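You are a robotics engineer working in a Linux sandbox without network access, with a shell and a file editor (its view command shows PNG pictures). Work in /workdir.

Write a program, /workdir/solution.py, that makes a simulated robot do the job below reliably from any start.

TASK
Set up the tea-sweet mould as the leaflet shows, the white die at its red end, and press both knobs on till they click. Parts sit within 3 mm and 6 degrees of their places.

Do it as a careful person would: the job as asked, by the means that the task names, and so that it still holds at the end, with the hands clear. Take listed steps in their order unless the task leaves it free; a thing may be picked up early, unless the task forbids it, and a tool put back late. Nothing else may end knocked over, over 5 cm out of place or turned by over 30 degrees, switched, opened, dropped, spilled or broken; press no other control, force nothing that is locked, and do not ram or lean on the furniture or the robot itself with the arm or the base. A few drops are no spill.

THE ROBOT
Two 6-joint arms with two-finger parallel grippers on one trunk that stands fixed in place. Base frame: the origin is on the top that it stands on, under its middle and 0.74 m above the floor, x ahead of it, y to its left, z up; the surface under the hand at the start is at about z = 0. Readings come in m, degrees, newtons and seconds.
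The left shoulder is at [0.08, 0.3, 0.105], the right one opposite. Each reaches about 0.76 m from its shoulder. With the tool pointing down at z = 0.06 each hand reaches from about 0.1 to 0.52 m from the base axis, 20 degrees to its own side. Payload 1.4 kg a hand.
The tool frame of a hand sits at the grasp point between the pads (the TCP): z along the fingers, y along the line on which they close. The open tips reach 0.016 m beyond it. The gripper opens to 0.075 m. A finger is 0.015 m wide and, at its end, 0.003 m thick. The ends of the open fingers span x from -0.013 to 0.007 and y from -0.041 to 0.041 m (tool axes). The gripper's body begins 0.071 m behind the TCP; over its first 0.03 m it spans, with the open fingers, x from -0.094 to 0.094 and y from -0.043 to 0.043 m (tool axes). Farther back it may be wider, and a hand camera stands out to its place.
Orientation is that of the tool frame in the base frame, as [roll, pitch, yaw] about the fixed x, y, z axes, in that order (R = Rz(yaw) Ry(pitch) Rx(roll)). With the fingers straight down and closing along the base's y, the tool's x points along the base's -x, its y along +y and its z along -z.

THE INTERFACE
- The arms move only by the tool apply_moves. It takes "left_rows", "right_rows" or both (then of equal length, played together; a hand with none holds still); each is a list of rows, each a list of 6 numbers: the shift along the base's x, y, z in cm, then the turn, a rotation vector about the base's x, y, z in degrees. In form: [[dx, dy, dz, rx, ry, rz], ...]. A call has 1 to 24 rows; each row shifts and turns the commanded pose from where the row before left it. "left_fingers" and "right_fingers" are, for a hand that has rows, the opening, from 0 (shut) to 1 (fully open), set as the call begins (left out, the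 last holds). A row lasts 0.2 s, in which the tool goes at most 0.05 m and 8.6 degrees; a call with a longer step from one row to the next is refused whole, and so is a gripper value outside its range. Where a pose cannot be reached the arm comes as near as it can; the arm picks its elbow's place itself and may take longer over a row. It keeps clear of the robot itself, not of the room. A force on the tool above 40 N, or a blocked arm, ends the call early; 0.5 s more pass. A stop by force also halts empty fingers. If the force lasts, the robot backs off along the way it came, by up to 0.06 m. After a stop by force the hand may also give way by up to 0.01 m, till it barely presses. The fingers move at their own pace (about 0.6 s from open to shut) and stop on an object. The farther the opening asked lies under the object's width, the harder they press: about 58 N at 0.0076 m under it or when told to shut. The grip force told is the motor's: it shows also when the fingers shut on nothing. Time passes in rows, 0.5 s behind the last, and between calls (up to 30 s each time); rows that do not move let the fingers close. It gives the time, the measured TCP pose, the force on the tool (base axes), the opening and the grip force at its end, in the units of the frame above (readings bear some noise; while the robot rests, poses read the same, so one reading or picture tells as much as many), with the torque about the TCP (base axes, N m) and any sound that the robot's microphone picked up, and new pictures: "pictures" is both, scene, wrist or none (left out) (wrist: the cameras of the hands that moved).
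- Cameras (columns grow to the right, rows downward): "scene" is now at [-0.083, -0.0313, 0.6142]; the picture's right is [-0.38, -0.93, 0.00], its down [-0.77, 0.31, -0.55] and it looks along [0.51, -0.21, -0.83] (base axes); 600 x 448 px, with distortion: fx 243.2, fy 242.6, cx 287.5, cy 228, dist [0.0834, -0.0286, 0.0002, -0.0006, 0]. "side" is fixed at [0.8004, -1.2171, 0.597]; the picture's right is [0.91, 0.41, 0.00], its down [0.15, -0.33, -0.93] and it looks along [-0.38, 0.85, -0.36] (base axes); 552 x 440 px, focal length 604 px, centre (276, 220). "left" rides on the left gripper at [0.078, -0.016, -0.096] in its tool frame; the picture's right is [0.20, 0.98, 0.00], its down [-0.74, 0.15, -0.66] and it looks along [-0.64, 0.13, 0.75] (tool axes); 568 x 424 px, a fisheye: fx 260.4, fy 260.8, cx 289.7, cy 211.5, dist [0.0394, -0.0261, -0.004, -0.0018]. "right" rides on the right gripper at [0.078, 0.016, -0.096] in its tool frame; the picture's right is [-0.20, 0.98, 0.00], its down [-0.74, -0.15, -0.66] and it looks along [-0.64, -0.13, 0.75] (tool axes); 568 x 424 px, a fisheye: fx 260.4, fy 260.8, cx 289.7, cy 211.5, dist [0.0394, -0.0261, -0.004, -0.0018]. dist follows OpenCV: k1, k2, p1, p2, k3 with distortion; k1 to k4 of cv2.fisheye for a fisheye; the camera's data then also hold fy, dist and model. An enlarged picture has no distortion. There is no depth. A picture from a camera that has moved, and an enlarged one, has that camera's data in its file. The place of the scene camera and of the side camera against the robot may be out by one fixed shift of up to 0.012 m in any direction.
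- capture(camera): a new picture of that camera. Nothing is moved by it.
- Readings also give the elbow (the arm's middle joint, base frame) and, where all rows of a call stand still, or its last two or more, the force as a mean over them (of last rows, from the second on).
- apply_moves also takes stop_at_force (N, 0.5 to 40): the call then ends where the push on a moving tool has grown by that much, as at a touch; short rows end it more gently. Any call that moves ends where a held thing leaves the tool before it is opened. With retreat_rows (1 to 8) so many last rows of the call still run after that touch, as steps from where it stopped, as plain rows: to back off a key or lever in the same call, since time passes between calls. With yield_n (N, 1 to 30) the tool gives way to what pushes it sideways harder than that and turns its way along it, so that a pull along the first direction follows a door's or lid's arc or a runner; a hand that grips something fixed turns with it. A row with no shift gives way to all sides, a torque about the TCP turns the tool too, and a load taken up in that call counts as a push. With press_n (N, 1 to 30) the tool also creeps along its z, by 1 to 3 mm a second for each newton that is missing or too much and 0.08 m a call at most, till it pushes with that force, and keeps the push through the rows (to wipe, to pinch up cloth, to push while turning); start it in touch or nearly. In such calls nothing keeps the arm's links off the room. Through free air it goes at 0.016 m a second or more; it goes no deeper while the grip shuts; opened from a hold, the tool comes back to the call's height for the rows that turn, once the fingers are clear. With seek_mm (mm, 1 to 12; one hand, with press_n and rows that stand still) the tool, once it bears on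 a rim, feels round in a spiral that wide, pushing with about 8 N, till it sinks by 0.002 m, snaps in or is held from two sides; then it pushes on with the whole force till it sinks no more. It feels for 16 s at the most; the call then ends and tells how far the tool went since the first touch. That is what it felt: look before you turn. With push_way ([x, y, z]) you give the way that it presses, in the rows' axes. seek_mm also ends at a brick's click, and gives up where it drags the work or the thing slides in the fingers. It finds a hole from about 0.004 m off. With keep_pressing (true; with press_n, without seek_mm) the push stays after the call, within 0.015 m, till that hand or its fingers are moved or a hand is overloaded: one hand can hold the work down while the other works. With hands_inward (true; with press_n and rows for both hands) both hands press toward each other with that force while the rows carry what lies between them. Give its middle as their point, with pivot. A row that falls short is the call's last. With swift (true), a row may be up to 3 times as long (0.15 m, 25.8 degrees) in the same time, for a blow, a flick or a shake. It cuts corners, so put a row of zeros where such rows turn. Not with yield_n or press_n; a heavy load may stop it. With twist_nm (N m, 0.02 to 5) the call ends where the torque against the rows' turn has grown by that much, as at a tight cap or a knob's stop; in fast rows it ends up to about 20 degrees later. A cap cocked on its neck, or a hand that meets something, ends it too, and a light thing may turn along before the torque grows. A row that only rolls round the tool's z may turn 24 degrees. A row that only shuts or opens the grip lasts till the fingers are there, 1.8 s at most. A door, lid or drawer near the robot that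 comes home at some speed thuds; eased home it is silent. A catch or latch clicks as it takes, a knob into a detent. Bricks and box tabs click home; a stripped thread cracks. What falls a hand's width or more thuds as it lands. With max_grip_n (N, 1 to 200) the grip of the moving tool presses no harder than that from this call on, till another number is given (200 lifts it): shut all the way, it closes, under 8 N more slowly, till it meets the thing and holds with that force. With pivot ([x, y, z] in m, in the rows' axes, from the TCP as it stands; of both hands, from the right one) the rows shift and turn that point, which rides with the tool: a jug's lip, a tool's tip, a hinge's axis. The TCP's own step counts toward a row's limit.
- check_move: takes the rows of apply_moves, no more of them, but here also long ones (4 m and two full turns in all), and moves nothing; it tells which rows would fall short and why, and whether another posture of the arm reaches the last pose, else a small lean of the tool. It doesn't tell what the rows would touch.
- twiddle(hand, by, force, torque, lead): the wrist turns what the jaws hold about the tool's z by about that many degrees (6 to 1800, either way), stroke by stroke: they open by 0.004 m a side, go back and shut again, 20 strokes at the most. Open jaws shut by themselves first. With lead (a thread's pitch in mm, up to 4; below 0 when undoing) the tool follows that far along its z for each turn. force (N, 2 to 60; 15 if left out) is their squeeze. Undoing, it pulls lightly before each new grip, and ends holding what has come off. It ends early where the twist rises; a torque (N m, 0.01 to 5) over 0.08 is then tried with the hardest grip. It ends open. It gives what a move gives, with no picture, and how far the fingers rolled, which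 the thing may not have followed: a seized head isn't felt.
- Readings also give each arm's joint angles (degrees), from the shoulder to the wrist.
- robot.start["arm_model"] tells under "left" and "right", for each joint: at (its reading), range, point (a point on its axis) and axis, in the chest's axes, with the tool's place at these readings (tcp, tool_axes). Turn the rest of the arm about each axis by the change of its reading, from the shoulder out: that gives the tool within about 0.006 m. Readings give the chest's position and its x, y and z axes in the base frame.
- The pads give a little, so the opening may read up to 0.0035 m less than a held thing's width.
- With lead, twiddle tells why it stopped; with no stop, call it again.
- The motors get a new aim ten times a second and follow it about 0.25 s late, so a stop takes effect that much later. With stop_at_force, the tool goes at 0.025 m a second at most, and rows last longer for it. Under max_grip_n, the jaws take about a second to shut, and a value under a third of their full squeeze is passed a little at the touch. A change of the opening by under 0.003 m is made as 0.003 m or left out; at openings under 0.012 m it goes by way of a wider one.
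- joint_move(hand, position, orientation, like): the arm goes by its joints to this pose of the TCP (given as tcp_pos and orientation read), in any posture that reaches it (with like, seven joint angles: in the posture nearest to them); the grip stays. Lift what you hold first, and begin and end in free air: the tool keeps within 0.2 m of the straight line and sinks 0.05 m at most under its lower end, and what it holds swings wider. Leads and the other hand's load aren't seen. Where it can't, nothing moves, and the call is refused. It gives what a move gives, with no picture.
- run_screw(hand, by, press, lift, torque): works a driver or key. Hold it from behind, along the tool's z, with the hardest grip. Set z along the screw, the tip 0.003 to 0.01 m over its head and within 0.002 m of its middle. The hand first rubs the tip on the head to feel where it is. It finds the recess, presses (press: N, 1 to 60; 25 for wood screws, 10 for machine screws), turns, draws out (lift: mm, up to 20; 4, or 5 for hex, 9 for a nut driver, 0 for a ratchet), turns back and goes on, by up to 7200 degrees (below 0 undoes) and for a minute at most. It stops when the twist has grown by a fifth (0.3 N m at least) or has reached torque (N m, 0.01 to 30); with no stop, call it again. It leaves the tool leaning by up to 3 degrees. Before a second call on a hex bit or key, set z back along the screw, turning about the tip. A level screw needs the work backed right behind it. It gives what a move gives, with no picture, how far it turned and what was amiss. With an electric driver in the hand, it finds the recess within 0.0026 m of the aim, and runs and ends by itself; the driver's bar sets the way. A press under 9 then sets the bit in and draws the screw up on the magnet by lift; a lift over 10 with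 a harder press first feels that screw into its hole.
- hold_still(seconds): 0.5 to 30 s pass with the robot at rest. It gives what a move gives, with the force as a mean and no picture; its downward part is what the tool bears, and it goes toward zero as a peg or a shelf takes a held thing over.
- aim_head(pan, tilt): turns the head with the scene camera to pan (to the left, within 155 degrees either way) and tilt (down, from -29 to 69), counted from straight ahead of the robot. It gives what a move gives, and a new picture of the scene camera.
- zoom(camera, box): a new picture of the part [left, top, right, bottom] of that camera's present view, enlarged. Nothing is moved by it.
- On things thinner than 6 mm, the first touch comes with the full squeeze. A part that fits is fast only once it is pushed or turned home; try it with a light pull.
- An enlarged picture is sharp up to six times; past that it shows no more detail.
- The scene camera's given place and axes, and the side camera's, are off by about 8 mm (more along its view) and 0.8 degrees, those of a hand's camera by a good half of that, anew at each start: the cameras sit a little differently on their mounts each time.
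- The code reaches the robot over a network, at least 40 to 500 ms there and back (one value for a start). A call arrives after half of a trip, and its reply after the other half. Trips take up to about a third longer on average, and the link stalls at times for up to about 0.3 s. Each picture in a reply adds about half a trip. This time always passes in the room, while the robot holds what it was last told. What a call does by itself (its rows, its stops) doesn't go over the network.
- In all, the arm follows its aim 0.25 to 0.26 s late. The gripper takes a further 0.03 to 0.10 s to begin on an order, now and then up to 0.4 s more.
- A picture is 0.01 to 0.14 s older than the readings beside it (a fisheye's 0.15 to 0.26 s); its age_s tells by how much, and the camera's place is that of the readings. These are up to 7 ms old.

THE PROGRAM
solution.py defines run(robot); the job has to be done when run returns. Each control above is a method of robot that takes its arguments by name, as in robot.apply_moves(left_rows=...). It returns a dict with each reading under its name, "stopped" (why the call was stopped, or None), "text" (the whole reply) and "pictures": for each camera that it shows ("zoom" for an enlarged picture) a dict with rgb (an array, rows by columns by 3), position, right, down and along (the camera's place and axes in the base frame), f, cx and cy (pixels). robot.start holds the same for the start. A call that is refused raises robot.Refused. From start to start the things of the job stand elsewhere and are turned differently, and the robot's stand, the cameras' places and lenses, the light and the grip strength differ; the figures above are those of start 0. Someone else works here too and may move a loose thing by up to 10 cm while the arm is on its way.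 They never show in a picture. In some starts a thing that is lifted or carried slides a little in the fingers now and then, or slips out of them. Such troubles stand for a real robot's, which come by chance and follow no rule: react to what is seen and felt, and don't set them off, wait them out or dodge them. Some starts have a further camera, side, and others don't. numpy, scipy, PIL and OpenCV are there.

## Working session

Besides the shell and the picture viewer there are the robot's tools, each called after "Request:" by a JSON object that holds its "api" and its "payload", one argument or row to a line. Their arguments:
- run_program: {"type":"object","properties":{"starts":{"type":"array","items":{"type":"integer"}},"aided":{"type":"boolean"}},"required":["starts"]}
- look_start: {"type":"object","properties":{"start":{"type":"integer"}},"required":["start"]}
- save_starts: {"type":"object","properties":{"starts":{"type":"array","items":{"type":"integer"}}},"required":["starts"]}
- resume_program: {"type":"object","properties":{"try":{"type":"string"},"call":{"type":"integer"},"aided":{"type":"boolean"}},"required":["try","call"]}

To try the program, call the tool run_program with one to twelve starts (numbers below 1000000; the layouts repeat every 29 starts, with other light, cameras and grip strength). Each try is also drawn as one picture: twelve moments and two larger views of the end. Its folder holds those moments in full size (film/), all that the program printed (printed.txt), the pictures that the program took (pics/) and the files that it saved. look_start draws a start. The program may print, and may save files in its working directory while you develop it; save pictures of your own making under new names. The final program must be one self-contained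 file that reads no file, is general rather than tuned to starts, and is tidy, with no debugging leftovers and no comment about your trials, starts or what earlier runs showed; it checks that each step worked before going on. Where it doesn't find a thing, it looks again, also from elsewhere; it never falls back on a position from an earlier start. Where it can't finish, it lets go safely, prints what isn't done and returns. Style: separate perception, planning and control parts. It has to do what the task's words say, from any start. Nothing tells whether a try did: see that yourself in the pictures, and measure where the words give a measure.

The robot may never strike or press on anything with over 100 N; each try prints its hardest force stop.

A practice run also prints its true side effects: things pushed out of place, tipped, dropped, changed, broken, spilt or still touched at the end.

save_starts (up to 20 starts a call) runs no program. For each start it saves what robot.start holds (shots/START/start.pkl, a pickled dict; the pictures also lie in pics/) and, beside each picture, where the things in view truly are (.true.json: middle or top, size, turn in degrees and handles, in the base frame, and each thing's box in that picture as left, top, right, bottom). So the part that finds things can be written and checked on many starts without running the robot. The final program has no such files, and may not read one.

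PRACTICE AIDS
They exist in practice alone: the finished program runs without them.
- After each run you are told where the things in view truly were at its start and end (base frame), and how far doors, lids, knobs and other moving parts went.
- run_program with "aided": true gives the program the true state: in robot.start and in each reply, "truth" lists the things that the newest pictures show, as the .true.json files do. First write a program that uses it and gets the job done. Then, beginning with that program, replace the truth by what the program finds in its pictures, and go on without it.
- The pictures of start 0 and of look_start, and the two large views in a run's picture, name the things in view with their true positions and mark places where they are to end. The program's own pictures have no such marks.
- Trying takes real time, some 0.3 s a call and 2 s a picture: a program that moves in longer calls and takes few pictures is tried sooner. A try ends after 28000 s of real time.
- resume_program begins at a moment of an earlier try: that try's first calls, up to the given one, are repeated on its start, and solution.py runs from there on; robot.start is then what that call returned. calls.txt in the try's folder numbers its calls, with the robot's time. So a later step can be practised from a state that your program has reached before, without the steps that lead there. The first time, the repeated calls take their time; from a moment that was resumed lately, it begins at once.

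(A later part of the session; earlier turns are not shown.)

```bash
cd /workdir && cat src/e_eyes.py
```

```text
@dataclass
class Sighting:
    """A fitted shape as a camera saw it, for the calibration."""
    q: np.ndarray
    T: np.ndarray
    weights: np.ndarray

    @classmethod
    def of(cls, q, view, fit, shift_noise, turn_noise):
        axes = np.kron(np.eye(2), fit.T[:3, :3])
        spread = np.linalg.inv(axes.T @ fit.information @ axes + np.eye(6)) + np.diag(spreads(shift_noise, turn_noise) ** 2)
        return cls(q, inv(view.T) @ fit.T, np.linalg.cholesky(np.linalg.inv(spread)).T)

    def miss(self, T):
        return self.weights @ untwist(inv(self.T) @ T)


def spreads(mm, degrees):
    return np.r_[np.ones(3) * mm * MM, np.ones(3) * degrees * DEG]


MOUNT_SPREAD = spreads((3, 3, 5), 0.45)
SCENE_SPREAD = spreads((9, 9, 12), 0.8)
STAND_SPREAD = spreads((9, 5, 4), (0.5, 1.0, 0.4))
JOINT_SPREAD = np.radians((0.6, 0.5, 0.6, 3, 1.5, 3.5))
FROM_HEAD = spreads((20, 20, 0.5), (0.3, 0.3, 12))      # how freely a resting part is fitted
FROM_HAND = spreads((20, 20, 4), (0.7, 0.7, 12))
FAR_REACHES = (10, 7, 5, 3, 2, 1.2, 0.8, 0.8)


def calibrate(model, moulds, fingers, guess, guess_spread):
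    """Sets the model's errors so that they explain the sightings. Gives the mould's pose."""
    foot = pose(p=model.kinematics.foot)

    def adopt(x):
        model.offsets, model.mount_error = x[:6] * JOINT_SPREAD, twist(x[6:12] * MOUNT_SPREAD)
        model.stand = foot @ twist(x[12:18] * STAND_SPREAD) @ inv(foot)
        along, across, yaw = x[18:] * guess_spread
        return guess @ flat_pose(along, across, 0, yaw)

    def misses(x):
        mould = adopt(x)
        tool = inv(model.given_mount @ model.mount_error)
        return np.concatenate([x] + [seen.miss(inv(model.camera(seen.q)) @ mould) for seen in moulds]
                              + [seen.miss(tool) for seen in fingers])

    start = least_squares(misses, np.zeros(21), xtol=1e-4).x
    return adopt(least_squares(misses, start, loss="soft_l1", f_scale=2, xtol=1e-4).x)


@dataclass
class Find:
    score: float
    T: np.ndarray


def grounded(kind, view, T):
    """The pose moved along the line of sight until the part stands on the table, or else in a tray."""
    beside = view.project(apply(T, kind.probes(apply(inv(T), view.eye))[1]))
    shown = view.shows(beside)
    on_table = kind is BOARD or view.lookup(view.share("table"), beside[shown]).sum() > 0.35 * shown.sum()
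    height = kind.depth(T) + (0.0 if on_table else TRAY_FLOOR)
    return pose(T[:3, :3], view.eye + (T[:3, 3] - view.eye) * (height - view.eye[2]) / (T[2, 3] - view.eye[2]))


def refine(kind, views, T, spread):
    """Fits a part that rests near T, and rates the result."""
    fit = (fit_plank if kind is BOARD else fit_pose)(kind, views, T, spread)
    colour = max(colour_match(kind, view, fit.T)[0] for view in views)
    return Find(np.sqrt(colour * fit.matched / max(fit.shown, 50)), fit.T)


def distinct(finds, kind):
    """The best of each group of finds that lie in one place, best first."""
    kept = []
    for find in sorted(finds, key=lambda find: -find.score):
        if all(kind.solid.distance(apply(inv(other.T) @ find.T, kind.skin * 0.6)).min() > 0 for other in kept):
            kept.append(find)
    return kept


def best_fit(shape, views, starts, spread, prior, axes=None, reaches=FAR_REACHES):
    return max((fit_pose(shape, views, start, spread, prior, axes, reaches) for start in starts), key=lambda fit: fit.quality)


def fit_plank(plank, views, guess, spread, axes=None, starts=None):
    """Fits the mould or the board. Their holes repeat, so a poor fit is tried again one hole further."""
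    fit = best_fit(plank, views, starts or [guess], spread, guess, axes)
    if fit.good(100, 0.93):
        return fit
    return best_fit(plank, views, [fit.T @ flat_pose(x * MM, 0) for x in (0, -42, -21, 21, 42)], spread, guess, axes)


def fit_leaflet(view, T):
    return levelled(fit_pose(LEAFLET, [view], T, spreads((40, 40, 3), (0.5, 0.5, 8)), reaches=(30, 25, 20, 14, 10, 7, 5)).T)


class Eyes:
    """Takes the pictures and keeps the world up to date."""

    GOOD = 0.6

    def __init__(self, robot, world):
        self.robot, self.world = robot, world
        self.tints = {}
        self.scene_error = np.eye(4)
        self.table = self.bare = None
        self.ready = False      # whether the head's camera is registered

    # ----- pictures -----

    def picture(self, camera, T=None, bodies=()):
        picture = self.robot.capture(camera=camera)["pictures"][camera]
        view = View(picture, camera_pose(picture) @ self.scene_error if T is None else T)
        view.hide(bodies)
        self.tints[camera] = view.balance(self.tints.get(camera))
        return view

    def enlarged(self, camera, view, points):
        pixels = view.project(points)
        middle, half = (pixels.max(0) + pixels.min(0)) / 2, np.maximum(np.ptp(pixels, axis=0) / 2, 45)
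        middle = np.clip(middle, 45, view.size - 45)
        box = np.r_[np.maximum(middle - half, 0), np.minimum(middle + half, view.size)]
        zoom = View(self.robot.zoom(camera=camera, box=[int(side) for side in box])["pictures"]["zoom"], view.T)
        zoom.table = view.table
        return zoom

    @staticmethod
    def hand_bodies(arm, sides=(-1, 1)):
        return [apply(arm.tool, body) for body in Hand(arm.opening).bodies(sides)]

    def hand_view(self, arm):
        return self.picture(arm.hand, arm.model.camera(arm.q), self.hand_bodies(arm))

    def hand_views(self, arm, points):
        """The hand camera's picture, and the part of it around these points enlarged."""
        view = self.hand_view(arm)
        return [view, self.enlarged(arm.hand, view, points)]

    def in_front(self, view, T, but=()):
        """The bodies of the known things that may hide something at T."""
        bodies = [body for part in self.world.parts if part not in but for body in part.bodies()
                  if part.kind is not BOARD and gap(part.T, view.T) < gap(T, view.T)]
        return bodies + [apply(self.world.leaflet, LEAFLET.solid.vertices)]

    # ----- the head's camera -----

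    def find_table(self, view):
        """Outlines the table, and notes where it is bare."""
        grid = np.stack(np.meshgrid(np.arange(-0.1, 1.0, 0.005), np.arange(-0.9, 0.9, 0.005), 0.0), -1)[:, :, 0]
        pixels = view.project(grid)
        bare = ((view.lookup(view.share("table"), pixels) > 0.4) & view.shows(pixels)).astype(np.uint8)
        _, labels, stats, _ = cv2.connectedComponentsWithStats(cv2.morphologyEx(bare, cv2.MORPH_OPEN, np.ones((7, 7))))
        self.table = ConvexHull(grid[labels == stats[1:, 4].argmax() + 1][:, :2]).equations
        self.bare = grid[cv2.distanceTransform(cv2.morphologyEx(bare, cv2.MORPH_CLOSE, np.ones((2, 2))), cv2.DIST_L2, 3) > 8]

    def on_table(self, points):
        return (points[:, :2] @ self.table[:, :2].T + self.table[:, 2]).max(1) < 15 * MM

    def hiding_places(self):
        """Places all over the table, those first around which the head's camera sees the least bare table."""
        grid = np.array(list(itertools.product(np.arange(0.1, 0.9, 0.12), np.arange(-0.76, 0.8, 0.12), [0.0])))
        grid = grid[self.on_table(grid)]
        return sorted(grid, key=lambda place: (np.linalg.norm(self.bare - place, axis=1) < 0.08).sum())

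    def find_fixtures(self):
        """Finds the mould and the leaflet in the head's picture."""
        view = self.picture("scene")
        self.find_table(view)
        moulds, leaflets = (search(kind, view, self.on_table, 0.0) for kind in (MOULD, LEAFLET))
        if not moulds or not leaflets:
            return False
        T = moulds[0][1]
        band = np.array([(x, y, MOULD_TOP) for x in range(150, 220, 4) for y in (-20, 0, 20)]) * MM
        reds = [view.lookup(view.share("red"), view.project(apply(T, band * (end, 1, 1)))).sum() for end in (-1, 1)]
        T = T @ flat_pose(0, 0, 0, np.pi * np.argmax(reds))
        mould = fit_plank(MOULD, [view], T, spreads((30, 30, 8), (1, 1, 5)))
        self.world.move_mould(mould.T)
        self.world.leaflet = fit_leaflet(view, leaflets[0][1])
        dbg("fixtures", [view], [(MOULD, mould.T), (LEAFLET, self.world.leaflet)], mould.matched, mould.shown, reds) #DBG
        return max(reds) > 2 and mould.good(100, 0.4)

    def register_scene(self):
        """Corrects the head camera's place, so that it sees the mould where the hand's camera did."""
        view = self.picture("scene")
        mould = self.world.mould
        zoom = self.enlarged("scene", view, apply(mould, MOULD.solid.vertices * 1.25))
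        starts = turned_guesses(MOULD, view, mould, 3) + [mould]
        fit = fit_plank(MOULD, [zoom], mould, SCENE_SPREAD, view.T, starts)
        dbg("register", [zoom], [(MOULD, fit.T)], fit.matched, fit.shown, untwist(inv(view.T) @ mould @ inv(fit.T) @ view.T) * S6) #DBG
        if fit.good(150, 0.7):
            self.scene_error = self.scene_error @ inv(view.T) @ mould @ inv(fit.T) @ view.T
        self.ready = True

    def find_mould_again(self, wide):
        """Follows the mould if it has been moved."""
        old, assembly = self.world.mould, self.world.assembly()
        zoom = self.enlarged("scene", wide, apply(old, MOULD.solid.vertices * 1.5))
        fit = fit_plank(assembly, [zoom], old, FROM_HEAD)
        if not fit.good(150, 0.75):
            hits = [T @ flat_pose(0, 0, 0, np.pi * (T[:3, 0] @ old[:3, 0] < 0))
                    for kind in (MOULD, BOARD) for _, T in search(kind, wide, self.on_table, 0.0)[:2]]
            fit = fit_plank(assembly, [zoom], old, FROM_HEAD * (3, 3, 1, 1, 1, 1), starts=[fit.T, *map(levelled, hits)])
        dbg("mould again", [zoom], [(assembly, fit.T)], fit.matched, fit.shown, untwist(inv(old) @ fit.T) * S6) #DBG
        if fit.good(150, 0.6) and np.linalg.norm(untwist(inv(old) @ fit.T) / spreads(5, 1.5)) > 1:
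            self.world.move_mould(fit.T)

    def survey(self):
        """Looks over the table from the head for the loose parts whose places are unknown."""
        wide = self.picture("scene")
        self.find_table(wide)
        self.find_mould_again(wide)
        self.world.leaflet = fit_leaflet(wide, self.world.leaflet)
        corners = np.array(list(itertools.product((-0.2, 0.2), (-0.2, 0.2), (0.0, 0.04))))
        tiles = [self.enlarged("scene", wide, corners + (x, y, 0)) for x in (0.26, 0.6) for y in (-0.45, -0.12, 0.2)]
        self.find_missing(lambda kind: [wide] if kind is BOARD else tiles, FROM_HEAD)
        dbg("survey", tiles, [(p.kind, p.T) for p in self.world.parts if p.T is not None] + [(LEAFLET, self.world.leaflet)]) #DBG

    def find_missing(self, views_for, spread, bodies=()):
        for kind in (BOARD, STICK, KNOB, *DIES):
            missing = [part for part in self.world.loose(kind) if part.T is None]
            if missing:
                finds = self.finds(kind, views_for(kind), self.on_table, spread, bodies)
                dbg("finds " + kind.name, [], [], [(round(f.score, 2), *(f.T[:3, 3] * 1000).round().tolist(), round(f.T[2, 2])) for f in finds[:3]]) #DBG
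                for part, find in zip(missing, finds):
                    if find.score > self.GOOD:
                        part.T = self.at_rest(kind, find.T)

    def finds(self, kind, views, allowed, spread, bodies=(), but=()):
        """Parts of this kind in these pictures, other than the known ones."""
        known = [body for part in self.world.parts if part not in but and part.kind.colour == kind.colour
                 for body in part.bodies()]
        finds = []
        for view in views:
            view.hide([*bodies, *known, apply(self.world.leaflet, LEAFLET.solid.vertices)])
            for floor in self.world.floors():
                hits = search(kind, view, lambda points: allowed(points) & (self.world.floor_at(points) == floor),
                              floor or TRAY_FLOOR / 2, kind.rests)
                finds += [refine(kind, [view], T if floor else grounded(kind, view, T), spread) for _, T in hits[:6]]
        for find in finds:
            find.score -= 0.06 * (find.T[2, 2] < 0.5)
        return distinct(finds, kind)

    # ----- the hands' cameras -----

    def sight_mould(self, arm, moulds, fingers):
        """Adds what this hand's camera now shows of the mould and of the fingers to the calibration's lists."""
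        view, assembly = self.hand_view(arm), self.world.assembly()
        guess, spread = self.world.mould, spreads((20, 20, 15), 5)
        fit = fit_plank(assembly, [view], guess, spread, view.T)
        if not fit.good(100, 0.85):
            fit = fit_plank(assembly, [view], guess, spread, view.T, turned_guesses(MOULD, view, guess, 11, 6))
        dbg("calibration", [view], [(assembly, fit.T)], fit.matched, fit.shown, untwist(inv(guess) @ fit.T) * S6) #DBG
        if fit.good(100, 0.78):
            moulds.append(Sighting.of(arm.q, view, fit, 1.0, 0.2))
        view.hide([])
        fit = fit_pose(Hand(arm.opening), [view], arm.tool, MOUNT_SPREAD, axes=view.T)
        if fit.good(60, 0.7):
            fingers.append(Sighting.of(arm.q, view, fit, 0.4, 0.3))

    def look_around(self, arm):
        """Looks from the hand for the loose parts whose places are unknown."""
        view = self.hand_view(arm)
        self.find_missing(lambda kind: [view], FROM_HAND, self.hand_bodies(arm))
        dbg("around", [view], [(p.kind, p.T) for p in self.world.loose() if p.T is not None]) #DBG

    def look_at(self, arm, part):
        """Measures a loose part, and its neighbours, from the hand. Tells whether it is there."""
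        view, hand, kind = self.hand_view(arm), self.hand_bodies(arm), part.kind
        place = part.T[:3, 3]
        for other in self.world.loose():
            if other is part or other.T is not None and np.linalg.norm(other.T[:3, 3] - place) < 0.16:
                self.track(view, hand, other, other is part)
        if part.T is None:
            dbg("lost " + kind.name, [view], []) #DBG
            return False
        views = [view, self.enlarged(arm.hand, view, apply(part.T, kind.solid.vertices * 1.3))]
        for each in views:
            each.hide(hand + self.in_front(view, part.T, [part]))
        find = refine(kind, views, part.T, FROM_HAND)
        if find.score < 0.7:
            others = [refine(kind, views, T, FROM_HAND) for T in self.other_rests(part, views[1])]
            find = max([find] + others, key=lambda find: find.score + 0.08 * find.T[2, 2])
        part.T = self.at_rest(kind, find.T) if find.score > 0.4 else None
        dbg("look " + kind.name, views, [(kind, find.T)], find.score, find.T[:3, 3] * 1000, (find.T[:3, 3] - place) * 1000, round(find.T[2, 2], 2)) #DBG
        return part.T is not None

    @staticmethod
    def other_rests(part, view):
        """The likeliest pose of the part if it rests otherwise than is thought."""
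        def near(points):
            return np.linalg.norm(points[:, :2] - part.T[:2, 3], axis=1) < 20 * MM

        floor = part.T[2, 3] - part.kind.depth(part.T)
        others = [rest for rest in part.kind.rests if abs(rest[2, 2] - part.T[2, 2]) > 0.5]
        return [T for _, T in search(part.kind, view, near, floor, others)[:1]]

    @staticmethod
    def at_rest(kind, T):
        rest = min(kind.rests, key=lambda rest: abs(rest[2, 2] - T[2, 2]))
        return flat_pose(*T[:3, 3], yaw_of(T)) @ pose(rest)

    def track(self, view, hand, part, needed):
        """Follows a loose part in this view, also if it has been moved."""
        def near(points):
            return np.linalg.norm(points[:, :2] - last[:2, 3], axis=1) < 0.15

        view.hide(hand + self.in_front(view, part.T, [part]))
        if not needed and view.shows(view.project(apply(part.T, part.kind.skin))).mean() < 0.9:
            return
        last, find = part.T, refine(part.kind, [view], part.T, FROM_HAND)
        if find.score < 0.7:
            finds = self.finds(part.kind, [view], near, FROM_HAND, hand, [part])
            dbg("track " + part.kind.name, [], [], find.score, [(round(f.score, 2), round(gap(f.T, last) * 1000)) for f in finds[:2]]) #DBG
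            find = max([find] + finds, key=lambda find: find.score - 0.5 * gap(find.T, last))
        if find.score > self.GOOD - 0.1 * needed:
            part.T = self.at_rest(part.kind, find.T)
        elif needed:
            part.T = None

    def fit_load(self, arm, views):
        """Measures how the held part sits in the fingers."""
        kind, hold = arm.load.part.kind, arm.load.hold
        camera_side = arm.model.given_mount[1, 3]
        for view in views:
            view.hide(self.hand_bodies(arm, [np.sign(camera_side)] if abs(camera_side) > kind.width / 2 else []))
        fit = fit_pose(kind, views, arm.held, spreads((3, 0.6, 3), (0.6, 2, 0.6)), axes=arm.tool, reaches=FAR_REACHES[2:])
        if not fit.good(60, 0.8):
            slides = itertools.product((-6 * MM, 0, 6 * MM), (0, 6 * MM, 12 * MM), (-12 * DEG, 0, 12 * DEG))
            starts = [arm.tool @ pose(rot(Y * turn), (x, 0, z)) @ inv(hold) for x, z, turn in slides]
            slid = best_fit(kind, views, starts, spreads((10, 0.6, 10), (1, 15, 1)), arm.held, arm.tool, FAR_REACHES[1:])
            dbg("slid?", [], [], (fit.matched, fit.shown), (slid.matched, slid.shown), untwist(inv(arm.tool) @ slid.T @ hold) * S6) #DBG
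            fit = slid if slid.quality > fit.quality + 0.06 else fit
        return fit

    def fit_mould(self, arm, views, guess, spread, bodies):
        """Measures the mould as this hand's camera sees it; `bodies` hide some of it."""
        assembly, axes = self.world.assembly(), pose(p=arm.tool[:3, 3])
        for view in views:
            view.hide(self.hand_bodies(arm) + bodies)
        fit = fit_pose(assembly, views, guess, spread, axes=axes, reaches=FAR_REACHES[2:])
        if not fit.good(0, 0.75):
            moved = fit_plank(assembly, views, guess, spreads((15, 15, 4), (1, 1, 4)), axes)
            dbg("mould moved?", [], [], (fit.matched, fit.shown), (moved.matched, moved.shown), untwist(inv(guess) @ moved.T) * S6) #DBG
            fit = moved if moved.quality > fit.quality + 0.08 else fit
        return fit

    def inspect(self, arm, mould, spread):
        """Measures the held part and the mould in the same pictures. Gives the mould's fit."""
        kind = arm.load.part.kind
        around = np.array(list(itertools.product((-0.03, 0.03), (-0.03, 0.03), (-0.035, 0.02))))
        views = self.hand_views(arm, arm.held[:3, 3] + around)
        load = self.fit_load(arm, views)
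        base = self.fit_mould(arm, views, mould, spread, [apply(load.T, kind.solid.vertices)])
        dbg("inspect " + kind.name, views, [(self.world.assembly(), base.T), (kind, load.T)], (load.matched, load.shown), untwist(inv(arm.tool) @ load.T @ arm.load.hold) * S6, (base.matched, base.shown), untwist(inv(mould) @ base.T) * S6, unhide=True) #DBG
        if not load.good(40, 0.4):
            raise Mishap(f"the {kind.name} cannot be made out in the fingers")
        arm.load.hold = inv(load.T) @ arm.tool
        return base

    def check(self, arm, kind, seat, mould):
        """Measures a part that should lie at `seat` in the mould's frame. Gives its pose there, or None."""
        views = self.hand_views(arm, apply(mould @ seat, kind.solid.vertices * 1.6))
        base = self.fit_mould(arm, views, mould, spreads(3, 1), [apply(mould @ seat, kind.solid.vertices)])
        for view in views:
            view.hide(self.hand_bodies(arm))
        shape = Group([(kind, np.eye(4))], [(other, inv(seat) @ T) for other, T in self.world.assembly().pieces])
        T = base.T @ seat
        fit = fit_pose(shape, views, T, spreads(1.5, 1), reaches=FAR_REACHES[3:])
        if not fit.good(40, 0.6):
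            starts = [T @ flat_pose(x * MM, 0, z * MM) for x in (-5, 0, 5) for z in (0, 5, 10)]
            other = best_fit(shape, views, starts, spreads(6, 6), T, reaches=FAR_REACHES[1:])
            dbg("misplaced?", [], [], (fit.matched, fit.shown), (other.matched, other.shown), untwist(inv(T) @ other.T) * S6) #DBG
            fit = other if other.quality > fit.quality + 0.2 else fit
        dbg("check " + kind.name, views, [(self.world.assembly(), base.T), (shape, fit.T)], (fit.matched, fit.shown), (base.matched, base.shown), untwist(inv(T) @ fit.T) * S6, colour_match(kind, views[1], fit.T), unhide=True) #DBG
        if base.good(100, 0.7):
            self.world.move_mould(base.T)
        return inv(base.T) @ fit.T if fit.good(40, 0.45) else None
```

```bash
cd /workdir && cat src/f_planner.py; cat dev/dbg.py; cat dev/ed.py; cat build.py
```

```text
# =====================================================================================================
# Planning
# =====================================================================================================

TRAVEL_HEIGHT = 0.105       # of the lowest point of the hand and its load
MAST = Cylinder((42, 0), (42, 700))
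ARM_FOOT = Cylinder((52, 0), (52, 150))


def hand_attitude(heading, tilt=0.0, lean=0.0):
    """The hand points down and its camera looks towards `heading`; `tilt` lifts the fingers that way."""
    return rot(UP * heading) @ rot(X * lean) @ rot(Y * (np.pi - tilt))


def holds(kind):
    """The ways to hold a part: a cost, and the tool's pose in the part's frame."""
    if kind is STICK:
        tip_height, places, tilts = 9.5, (19, 27, -32, -45), (0, 10, 20, 30, 38, 45, -15)
    elif kind is BOARD:
        tip_height, places, tilts = 5, (0,), (0, 10, 20, -10)
    else:
        tip_height, places, tilts = 5.5 if kind is KNOB else 15, (0,), (0, 10, 20, 30, 38, 45, -12, -25, -35, -45)
    for place, tilt in itertools.product(places, tilts):
        R = hand_attitude(0.0, tilt * DEG)
        height = tip_height * MM - kind.depth(np.eye(3)) - (Hand.TIP @ R[2]).min()
        yield (tilt / 25) ** 2 + (place / 40) ** 2, pose(R, (place * MM - 10 * MM * R[0, 2], 0, height))


def wide_opening(kind):
    return min(kind.width + 22 * MM, MAX_OPENING)


def loose_opening(kind):
    return kind.width + 7 * MM


@dataclass
class Transfer:
    cost: float
    arm: object
    hold: np.ndarray        # the tool's pose in the part's frame
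    pick: np.ndarray        # the tool's pose at the part
    spot: np.ndarray        # where the part is set down for another grip; None if it goes to its seat


class Planner:
    def __init__(self, world, arms):
        self.world, self.arms = world, arms

    # ----- clearance and reach -----

    def obstacles(self, but=None):
        """Solids with their poses and the room that their uncertain places call for."""
        world = self.world
        found = [(MOULD.solid, world.mould, 0.0)] + [(PEG.solid, world.mould @ flat_pose(at * MM, 0), 0.0) for at in PEGS]
        found += [(part.kind.solid, part.T, 2 * MM * (part.seat is None)) for part in world.parts
                  if part.T is not None and part is not but]
        found += [(LEAFLET.solid, world.leaflet, 8 * MM), (MAST, np.eye(4), 12 * MM)]
        return found + [(ARM_FOOT, pose(p=arm.model.foot), 12 * MM) for arm in self.arms]

    @staticmethod
    def clearance(points, obstacles):
        low, high = points.min(0) - 0.05, points.max(0) + 0.05
        least = 0.05
        for solid, T, room in obstacles:
            corners = apply(T, solid.vertices)
            if (corners.max(0) > low).all() and (corners.min(0) < high).all():
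                least = min(least, solid.distance(apply(inv(T), points)).min() - room)
        return least

    @staticmethod
    def strain(model, T):
        """Grows as the joints near their limits, and is infinite where the pose cannot be reached."""
        q = model.joints(T)
        slack = model.kinematics.slack(q)
        return np.exp(-slack / (12 * DEG)).sum() * 2 + (q[5] / (150 * DEG)) ** 2 if slack.min() > 2.5 * DEG else np.inf

    def best_pose(self, arm, options, opening, but, floor=0.0, rise=0.02, nearby=0.0):
        """The best of these tool poses, which the hand comes down to, and its cost."""
        skin, obstacles = Hand(opening).skin(), self.obstacles(but)
        costs = [max(self.strain(arm.model, shifted(T, UP * z)) for z in (0, rise))
                 + nearby * np.linalg.norm(rotvec(inv(arm.tool) @ T)) for T in options]
        best = (np.inf, None)
        for i in np.argsort(costs):
            if costs[i] >= best[0]:
                break
            points = apply(options[i], skin)
            if points[:, 2].min() < floor + 3 * MM or points[-len(Hand.BODY_SKIN):, 2].min() < floor + 10 * MM:
                continue
            room = self.clearance(np.vstack([points + UP * z for z in (0, 0.015, 0.035, 0.06)]), obstacles)
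            cost = costs[i] + np.exp(-room / (5 * MM)) * 3
            if room > 1.5 * MM and cost < best[0]:
                best = (cost, options[i])
        return best

    # ----- grips -----

    def placing(self, arm, kind, hold, goal, entry):
        """The cost and the tool pose for bringing a held part to `goal`."""
        options = [goal @ turn @ hold for turn in kind.turns]
        return self.best_pose(arm, options, loose_opening(kind), None, rise=entry + 0.02)

    def picking(self, arm, part, hold, nearby=0.0):
        options = [part.T @ turn @ hold for turn in part.kind.turns]
        floor = min(part.T[2, 3] - part.kind.depth(part.T), 2 * TRAY_FLOOR)
        return self.best_pose(arm, options, wide_opening(part.kind), part, floor, nearby=nearby)

    def transfer(self, part, step, spots, last=None):
        """The best way to bring a part to its seat: in one go, or by way of one of the bare `spots`."""
        kind, goal, start = part.kind, self.world.mould @ step.seat, part.T
        picks = [(arm, hold, cost, *self.picking(arm, part, hold, 1.5 * (last is not None and arm is last.arm)))
                 for arm in self.arms for cost, hold in holds(kind)]
        picks = [Transfer(cost + more - 0.6 * (last is not None and arm is last.arm and np.allclose(hold, last.hold)),
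                          arm, hold, T, None) for arm, hold, cost, more, T in picks if T is not None]
        part.T = None
        plans = [Transfer(pick.cost + self.placing(pick.arm, kind, pick.hold, goal, step.entry)[0],
                          pick.arm, pick.hold, pick.pick, None) for pick in picks]
        if picks and min(plan.cost for plan in plans) > 5:
            first = min(picks, key=lambda pick: pick.cost)
            cost, spot = self.stopover(first.arm, kind, first.hold, spots, step)
            if spot is not None and gap(spot, start) > 0.05 or start[2, 2] < 0.5:
                plans.append(Transfer(first.cost + cost + 2, first.arm, first.hold, first.pick, spot))
        part.T = start
        best = min(plans, key=lambda plan: plan.cost, default=None)
        return best if best and np.isfinite(best.cost) else None

    def free_spots(self, kind, spots, arms):
        """A few poses of the part on bare table, at a handy distance from these arms."""
        feet = np.array([arm.model.foot for arm in arms])
        awkward = ((np.linalg.norm(spots[:, None] - feet, axis=2) - 0.33) ** 2).sum(1)
        obstacles, found = self.obstacles(), []
        for spot in spots[np.argsort(awkward)][::7]:
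            if len(found) >= 10:
                break
            if all(np.linalg.norm(spot[:2] - T[:2, 3]) > 0.03 for T in found):
                radial = np.arctan2(*(spot - feet[-1])[1::-1])
                for yaw in (yaw_of(self.world.mould),) if kind is BOARD else (radial,):
                    T = flat_pose(*spot[:2], kind.depth(np.eye(3)), yaw)
                    if self.clearance(apply(T, kind.skin), obstacles) > (0.015 if kind is BOARD else 0.03):
                        found.append(T)
        return found

    def stopover(self, arm, kind, hold, spots, step):
        """A bare place where this arm can set the part down, and from where it is best brought to its seat."""
        upright = next(holds(kind))[1]
        goal = self.world.mould @ step.seat
        taker = min(self.arms, key=lambda each: min(cost + self.placing(each, kind, other, goal, step.entry)[0]
                                                    for cost, other in holds(kind)))
        options = [(self.placing(arm, kind, hold, T, 0.0)[0] + self.placing(taker, kind, upright, T, 0.0)[0], T)
                   for T in self.free_spots(kind, spots, (arm, taker))]
        return min(options, key=lambda option: option[0], default=(np.inf, None))

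    def lay_by(self, arm, spots):
        """A bare place where the arm can set down what it holds."""
        kind, hold = arm.load.part.kind, arm.load.hold
        return min(self.free_spots(kind, spots, [arm]), key=lambda T: self.placing(arm, kind, hold, T, 0.0)[0] + 3 * gap(T, arm.tool))

    # ----- ways -----

    def route(self, arm, goal):
        """Joint angles that lead up, over and down to the joint angles `goal`."""
        model, skin, obstacles = arm.model, Hand(arm.opening).skin(), self.obstacles()
        if arm.load:
            skin = np.vstack([skin, apply(inv(arm.load.hold), arm.load.part.kind.skin)])

        def rise(q, height):
            T = model.tool(q)
            lift = height - apply(T, skin)[:, 2].min()
            return [q] + [model.nearest_joints(shifted(T, UP * z)) for z in np.linspace(0, lift, max(int(lift / 0.015) + 2, 1))[1:]]

        def drawn_in(q):
            return np.r_[q[0], 5 * DEG, 100 * DEG, 68 * DEG, np.pi / 2, q[5]]

        best = (-np.inf, None)
        for height, draw_in in itertools.product((TRAVEL_HEIGHT, TRAVEL_HEIGHT + 0.04), ((), (0,), (1,), (0, 1))):
            up, down = rise(arm.q, height), rise(goal, height)[::-1]
            over = between([up[-1], *(drawn_in((up[-1], down[0])[end]) for end in draw_in), down[0]], 6 * DEG)
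            rooms = [self.clearance(apply(model.tool(q), skin), obstacles) for q in over]
            spare = min(rooms) - min(rooms[0], rooms[-1], 15 * MM)
            if spare > best[0]:
                best = (spare, up + over + down)
            if spare > -MM:
                break
        return best[1]

    def viewpoints(self, arm):
        """Joint angles from which the hand's camera sees the mould, the best first, then ever more different ones."""
        model, mould, skin, obstacles = arm.model, self.world.mould, Hand(MAX_OPENING).skin(), self.obstacles()
        marks = apply(mould, line((-190, 0, MOULD_TOP), (190, 0, MOULD_TOP), 20)[0])
        options = []
        for along, turn, (tilt, lean, z) in itertools.product(np.arange(-0.24, 0.2, 0.06), (-75, -40, 0, 40, 75), (
                (0, 0, 0.14), (10, 10, 0.17), (10, -10, 0.15), (25, 0, 0.16), (-12, 0, 0.14))):
            place = apply(mould, (along, 0, z))
            radial = np.arctan2(*(place - model.foot)[1::-1])
            T = pose(rot(UP * radial) @ rot(-Y * tilt * DEG) @ hand_attitude(turn * DEG, 0, lean * DEG), place)
            x, y, depth = apply(inv(T @ model.given_mount), marks).T
            seen = ((np.hypot(x, y) < 1.3 * depth) & (-0.75 * depth < y) & (y < 0.1 * depth) & (depth < 0.3)).sum()
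            if seen >= 11 and self.strain(model, T) < 3 and self.clearance(apply(T, skin), obstacles) > 0.035:
                options.append((seen, model.joints(T)))
        chosen = [max(options, key=lambda option: option[0] - abs(option[1][5]))[1]] if options else []
        while 0 < len(chosen) < min(len(options), 10):
            chosen.append(max(options, key=lambda option: min(
                np.linalg.norm((option[1] - q) * (1.5, 1, 1, 1, 2, 0.6)) for q in chosen))[1])
        return chosen

    def lookouts(self, places):
        """For each of these places on the table that a hand's camera can look down at: the arm and its joint angles."""
        obstacles, skin = self.obstacles(), Hand(MAX_OPENING).skin()
        for place in places:
            options = []
            for arm, heading, tilt in itertools.product(self.arms, np.radians(np.arange(0, 360, 30)), (0, 25 * DEG)):
                ahead = rot(UP * heading) @ X * (0.02 + 0.3 * tilt)
                T = pose(hand_attitude(heading, tilt), place - ahead + UP * 0.135)
                options.append((self.strain(arm.model, T) + 3 * tilt, arm, T))
            for strain, arm, T in sorted(options, key=lambda option: option[0]):
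                if strain < 5 and self.clearance(apply(T, skin), obstacles) > 0.015:
                    yield arm, arm.model.joints(T)
                    break

    @staticmethod
    def parking(arm):
        foot = arm.model.foot
        side = np.sign(foot[1])
        return arm.model.joints(pose(hand_attitude(side * 70 * DEG), foot + (0.09, side * 0.25, 0.15)))


def between(postures, step):
    """The postures, with more between them so that no joint moves farther than `step` at a time."""
    path = [postures[0]]
    for a, b in zip(postures, postures[1:]):
        path += list(np.linspace(a, b, int(np.ceil(abs(b - a).max() / step)) + 1)[1:])
    return path
"""Development hooks: log, overlays, record and replay."""
import sys,os,pickle,time,json,glob,numpy as np,cv2
np.set_printoptions(linewidth=220,suppress=True,precision=2,legacy='1.25')
S6=np.array([1e3]*3+[180/np.pi]*3)
STATE={'n':0,'t':0,'k':0,'out':'dbg','pe':None,'save':True}
class Rec:
    def __init__(s,robot):
        s._r=robot; s.Refused=robot.Refused; s.start=robot.start; dbg_start(s); s.f=open('log.pkl','wb'); s._put('start',{},s.start)
    def _put(s,n,k,r):
        r=dict(r); r['pictures']={c:{a:b for a,b in P.items() if a!='rgb'} for c,P in r.get('pictures',{}).items()}
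        pickle.dump((n,k,r),s.f); s.f.flush()
    def __getattr__(s,n):
        f=getattr(s._r,n)
        def g(**k):
            STATE['n']+=1
            try: r=f(**k)
            except s.Refused as e:
                s._put(n,k,{'refused':str(e)}); print('REFUSED',n,e); raise
            STATE['t']=r.get('t',STATE['t']); s._put(n,k,r); return r
        return g
def read_log(run):
    f=open(f'/workdir/runs/{run}/log.pkl','rb'); L=[]; files=[p for p in sorted(glob.glob(f'/workdir/runs/{run}/pics/*.png'),key=lambda p:int(os.path.basename(p).split('_')[0])) if '/000_' not in p]
    while True:
        try: L.append(pickle.load(f))
        except EOFError: return L
        for c,P in L[-1][2]['pictures'].items(): P['file']=(files.pop(0) if files else None) if len(L)>1 else f'/workdir/runs/{run}/pics/000_{c}.png'
def with_rgb(run,i,r):
    r=dict(r); r['pictures']={c:dict(P,rgb=cv2.imread(P['file'])[...,::-1].copy()) for c,P in r.get('pictures',{}).items()}; return r
class End(BaseException): pass
class Replay:
    class Refused(Exception): pass
    def __init__(s,run): s.run=run; s.L=read_log(run); s.i=0; s.start=with_rgb(run,0,s.L[0][2]); STATE['n']=0; STATE['k']=0
    def __getattr__(s,n):
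        def g(**k):
            j=s.i+1
            while j<len(s.L) and s.L[j][0]=='apply_moves' and n!='apply_moves': j+=1
            if j>=len(s.L): raise End()
            if n=='apply_moves' and s.L[j][0]!=n: return s.last
            if s.L[j][0]!=n: print('diverged',n,s.L[j][0]); raise End()
            s.i=STATE['n']=j; r=s.L[j][2]
            if 'refused' in r: raise s.Refused(r['refused'])
            if 't' in r: s.last=r
            return with_rgb(s.run,j,r)
        return g
def dbg_wrap(robot): return robot if isinstance(robot,Replay) else Rec(robot)
def dbg(tag,views,items,*args,unhide=False):
    print(f"[{STATE['n']} {STATE['t']:.0f}s] {tag}:",*[round(a,2) if isinstance(a,float) else a for a in args],flush=True,file=out())
    if not views or not STATE['save']: return
    pe=sys._getframe(1).f_globals['project_edges']; ims=[]
    for v in views:
        im=np.clip(v.image-4,0,255); im=np.where((v.hidden>0)[...,None],im*.85+[18,0,18],im).astype(np.uint8); h=v.hidden
        if unhide: v.hidden=v.blind
        for shape,T in items:
            for q in pe(v,T,shape)[1]: cv2.circle(im,tuple((q*8).round().astype(int).tolist()),5,(0,255,255),-1,cv2.LINE_AA,3)
        v.hidden=h; ims.append(im)
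    H=max(i.shape[0] for i in ims); ims=[np.pad(i,((0,H-i.shape[0]),(0,600-i.shape[1]),(0,0))) for i in ims]
    im=np.hstack(ims) if len(ims)<6 else np.vstack([np.hstack(ims[:3]),np.hstack(ims[3:6])])
    os.makedirs(STATE['out'],exist_ok=True); cv2.imwrite(f"{STATE['out']}/{STATE['n']:03d}_{tag.replace(' ','_')}.jpg",im[...,::-1],[1,92])

def out():
    if STATE['out']!='dbg': return sys.stdout
    if 'f' not in STATE: STATE['f']=open('dbg.txt','w')
    return STATE['f']
SKIP=("left_","right_","chest","head","t:","right joints","left joints")
def dbg_reply(arm,reply):
    extra=[l for l in reply['text'].splitlines() if not l.startswith(SKIP)]
    if extra or reply['stopped']: dbg('reply',[],[],reply['stopped'],extra,[k for k in reply if not k.startswith(SKIP+('text','pictures','stopped')) and k!='t'])
def dbg_trace(e):
    import traceback
    dbg('MISHAP',[],[],repr(e))
    if type(e).__name__!='Mishap': traceback.print_exc(file=out()); print('BUG',repr(e))
def dbg_checkpoint(job,left):
    w,e=job.world,job.eyes
    st=dict(left=len(left),mould=w.mould,leaflet=w.leaflet,parts=[(p.T,p.seat) for p in w.parts],eyes={k:v for k,v in e.__dict__.items() if k not in('robot','world')},active=job.active and job.active.hand,
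      arms=[dict(model={k:v for k,v in a.model.__dict__.items() if k!='kinematics'},kin=a.model.kinematics.__dict__,rest={k:v for k,v in a.__dict__.items() if k in('command','adrift','bias')}) for a in job.arms])
    dbg('checkpoint',[],[],len(left))
    if STATE['out']=='dbg': os.makedirs('state',exist_ok=True); pickle.dump(st,open(f"state/{STATE['n']}.pkl",'wb'))
def dbg_resume(job,left):
    if job.robot.start['t']<1: return False
    run,n=open('/workdir/dev/resume.txt').read().split(); st=pickle.load(open(f'/workdir/runs/{run}/state/{n}.pkl','rb')); w=job.world
    STATE['n']=int(n); del left[:len(left)-st['left']]; w.mould,w.leaflet=st['mould'],st['leaflet']; job.eyes.__dict__.update(st['eyes'])
    for p,(T,seat) in zip(w.parts,st['parts']): p.T,p.seat=T,seat
    for a,d in zip(job.arms,st['arms']):
        a.model.__dict__.update(d['model']); a.model.kinematics.__dict__.update(d['kin']); a.__dict__.update(d['rest'])
        if a.hand==st['active']: job.active=a
    return True
def dbg_start(robot):
    """A resumed program's start lacks the arm model: fill it in from the earlier try."""
    if robot.start.get('t',1)<1: return
    run,n=open('/workdir/dev/resume.txt').read().split(); L=read_log(run); first=L[0][2]
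    base=int(open(f'/workdir/runs/{run}/base.txt').read()) if os.path.exists(f'/workdir/runs/{run}/base.txt') else 0
    last=[r for _,_,r in L[:int(n)-base+1] if 'right_tcp_pos' in r][-1]
    robot.start={**first,**last,'pictures':first['pictures'],'arm_model':first['arm_model']}; open('base.txt','w').write(n)
def sub(f,a,b):
    f='/workdir/src/'+[n for n in __import__('os').listdir('/workdir/src') if n.startswith(f)][0]
    s=open(f).read(); assert s.count(a)==1,(f,a,s.count(a)); open(f,'w').write(s.replace(a,b))
def cut(f,a,b,new):
    f='/workdir/src/'+[n for n in __import__('os').listdir('/workdir/src') if n.startswith(f)][0]
    s=open(f).read(); assert s.count(a)==1,(f,a,s.count(a)); i=s.index(a); j=s.index(b,i+1) if b else len(s); open(f,'w').write(s[:i]+new+s[j:])
import sys,glob
final=len(sys.argv)>1 and sys.argv[1]=='final'
src='\n\n'.join(open(f).read().strip('\n')+'\n' for f in sorted(glob.glob('/workdir/src/*.py')))
src=''.join(l.replace(' #FINAL','') for l in src.splitlines(True) if ('#DBG' if final else '#FINAL') not in l)
if not final: src="import sys; sys.path.insert(0,'/workdir/dev')\nfrom dbg import *\n"+src
open('/workdir/solution.py','w').write(src); compile(src,'solution.py','exec'); print(len(src.splitlines()),'lines')
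```

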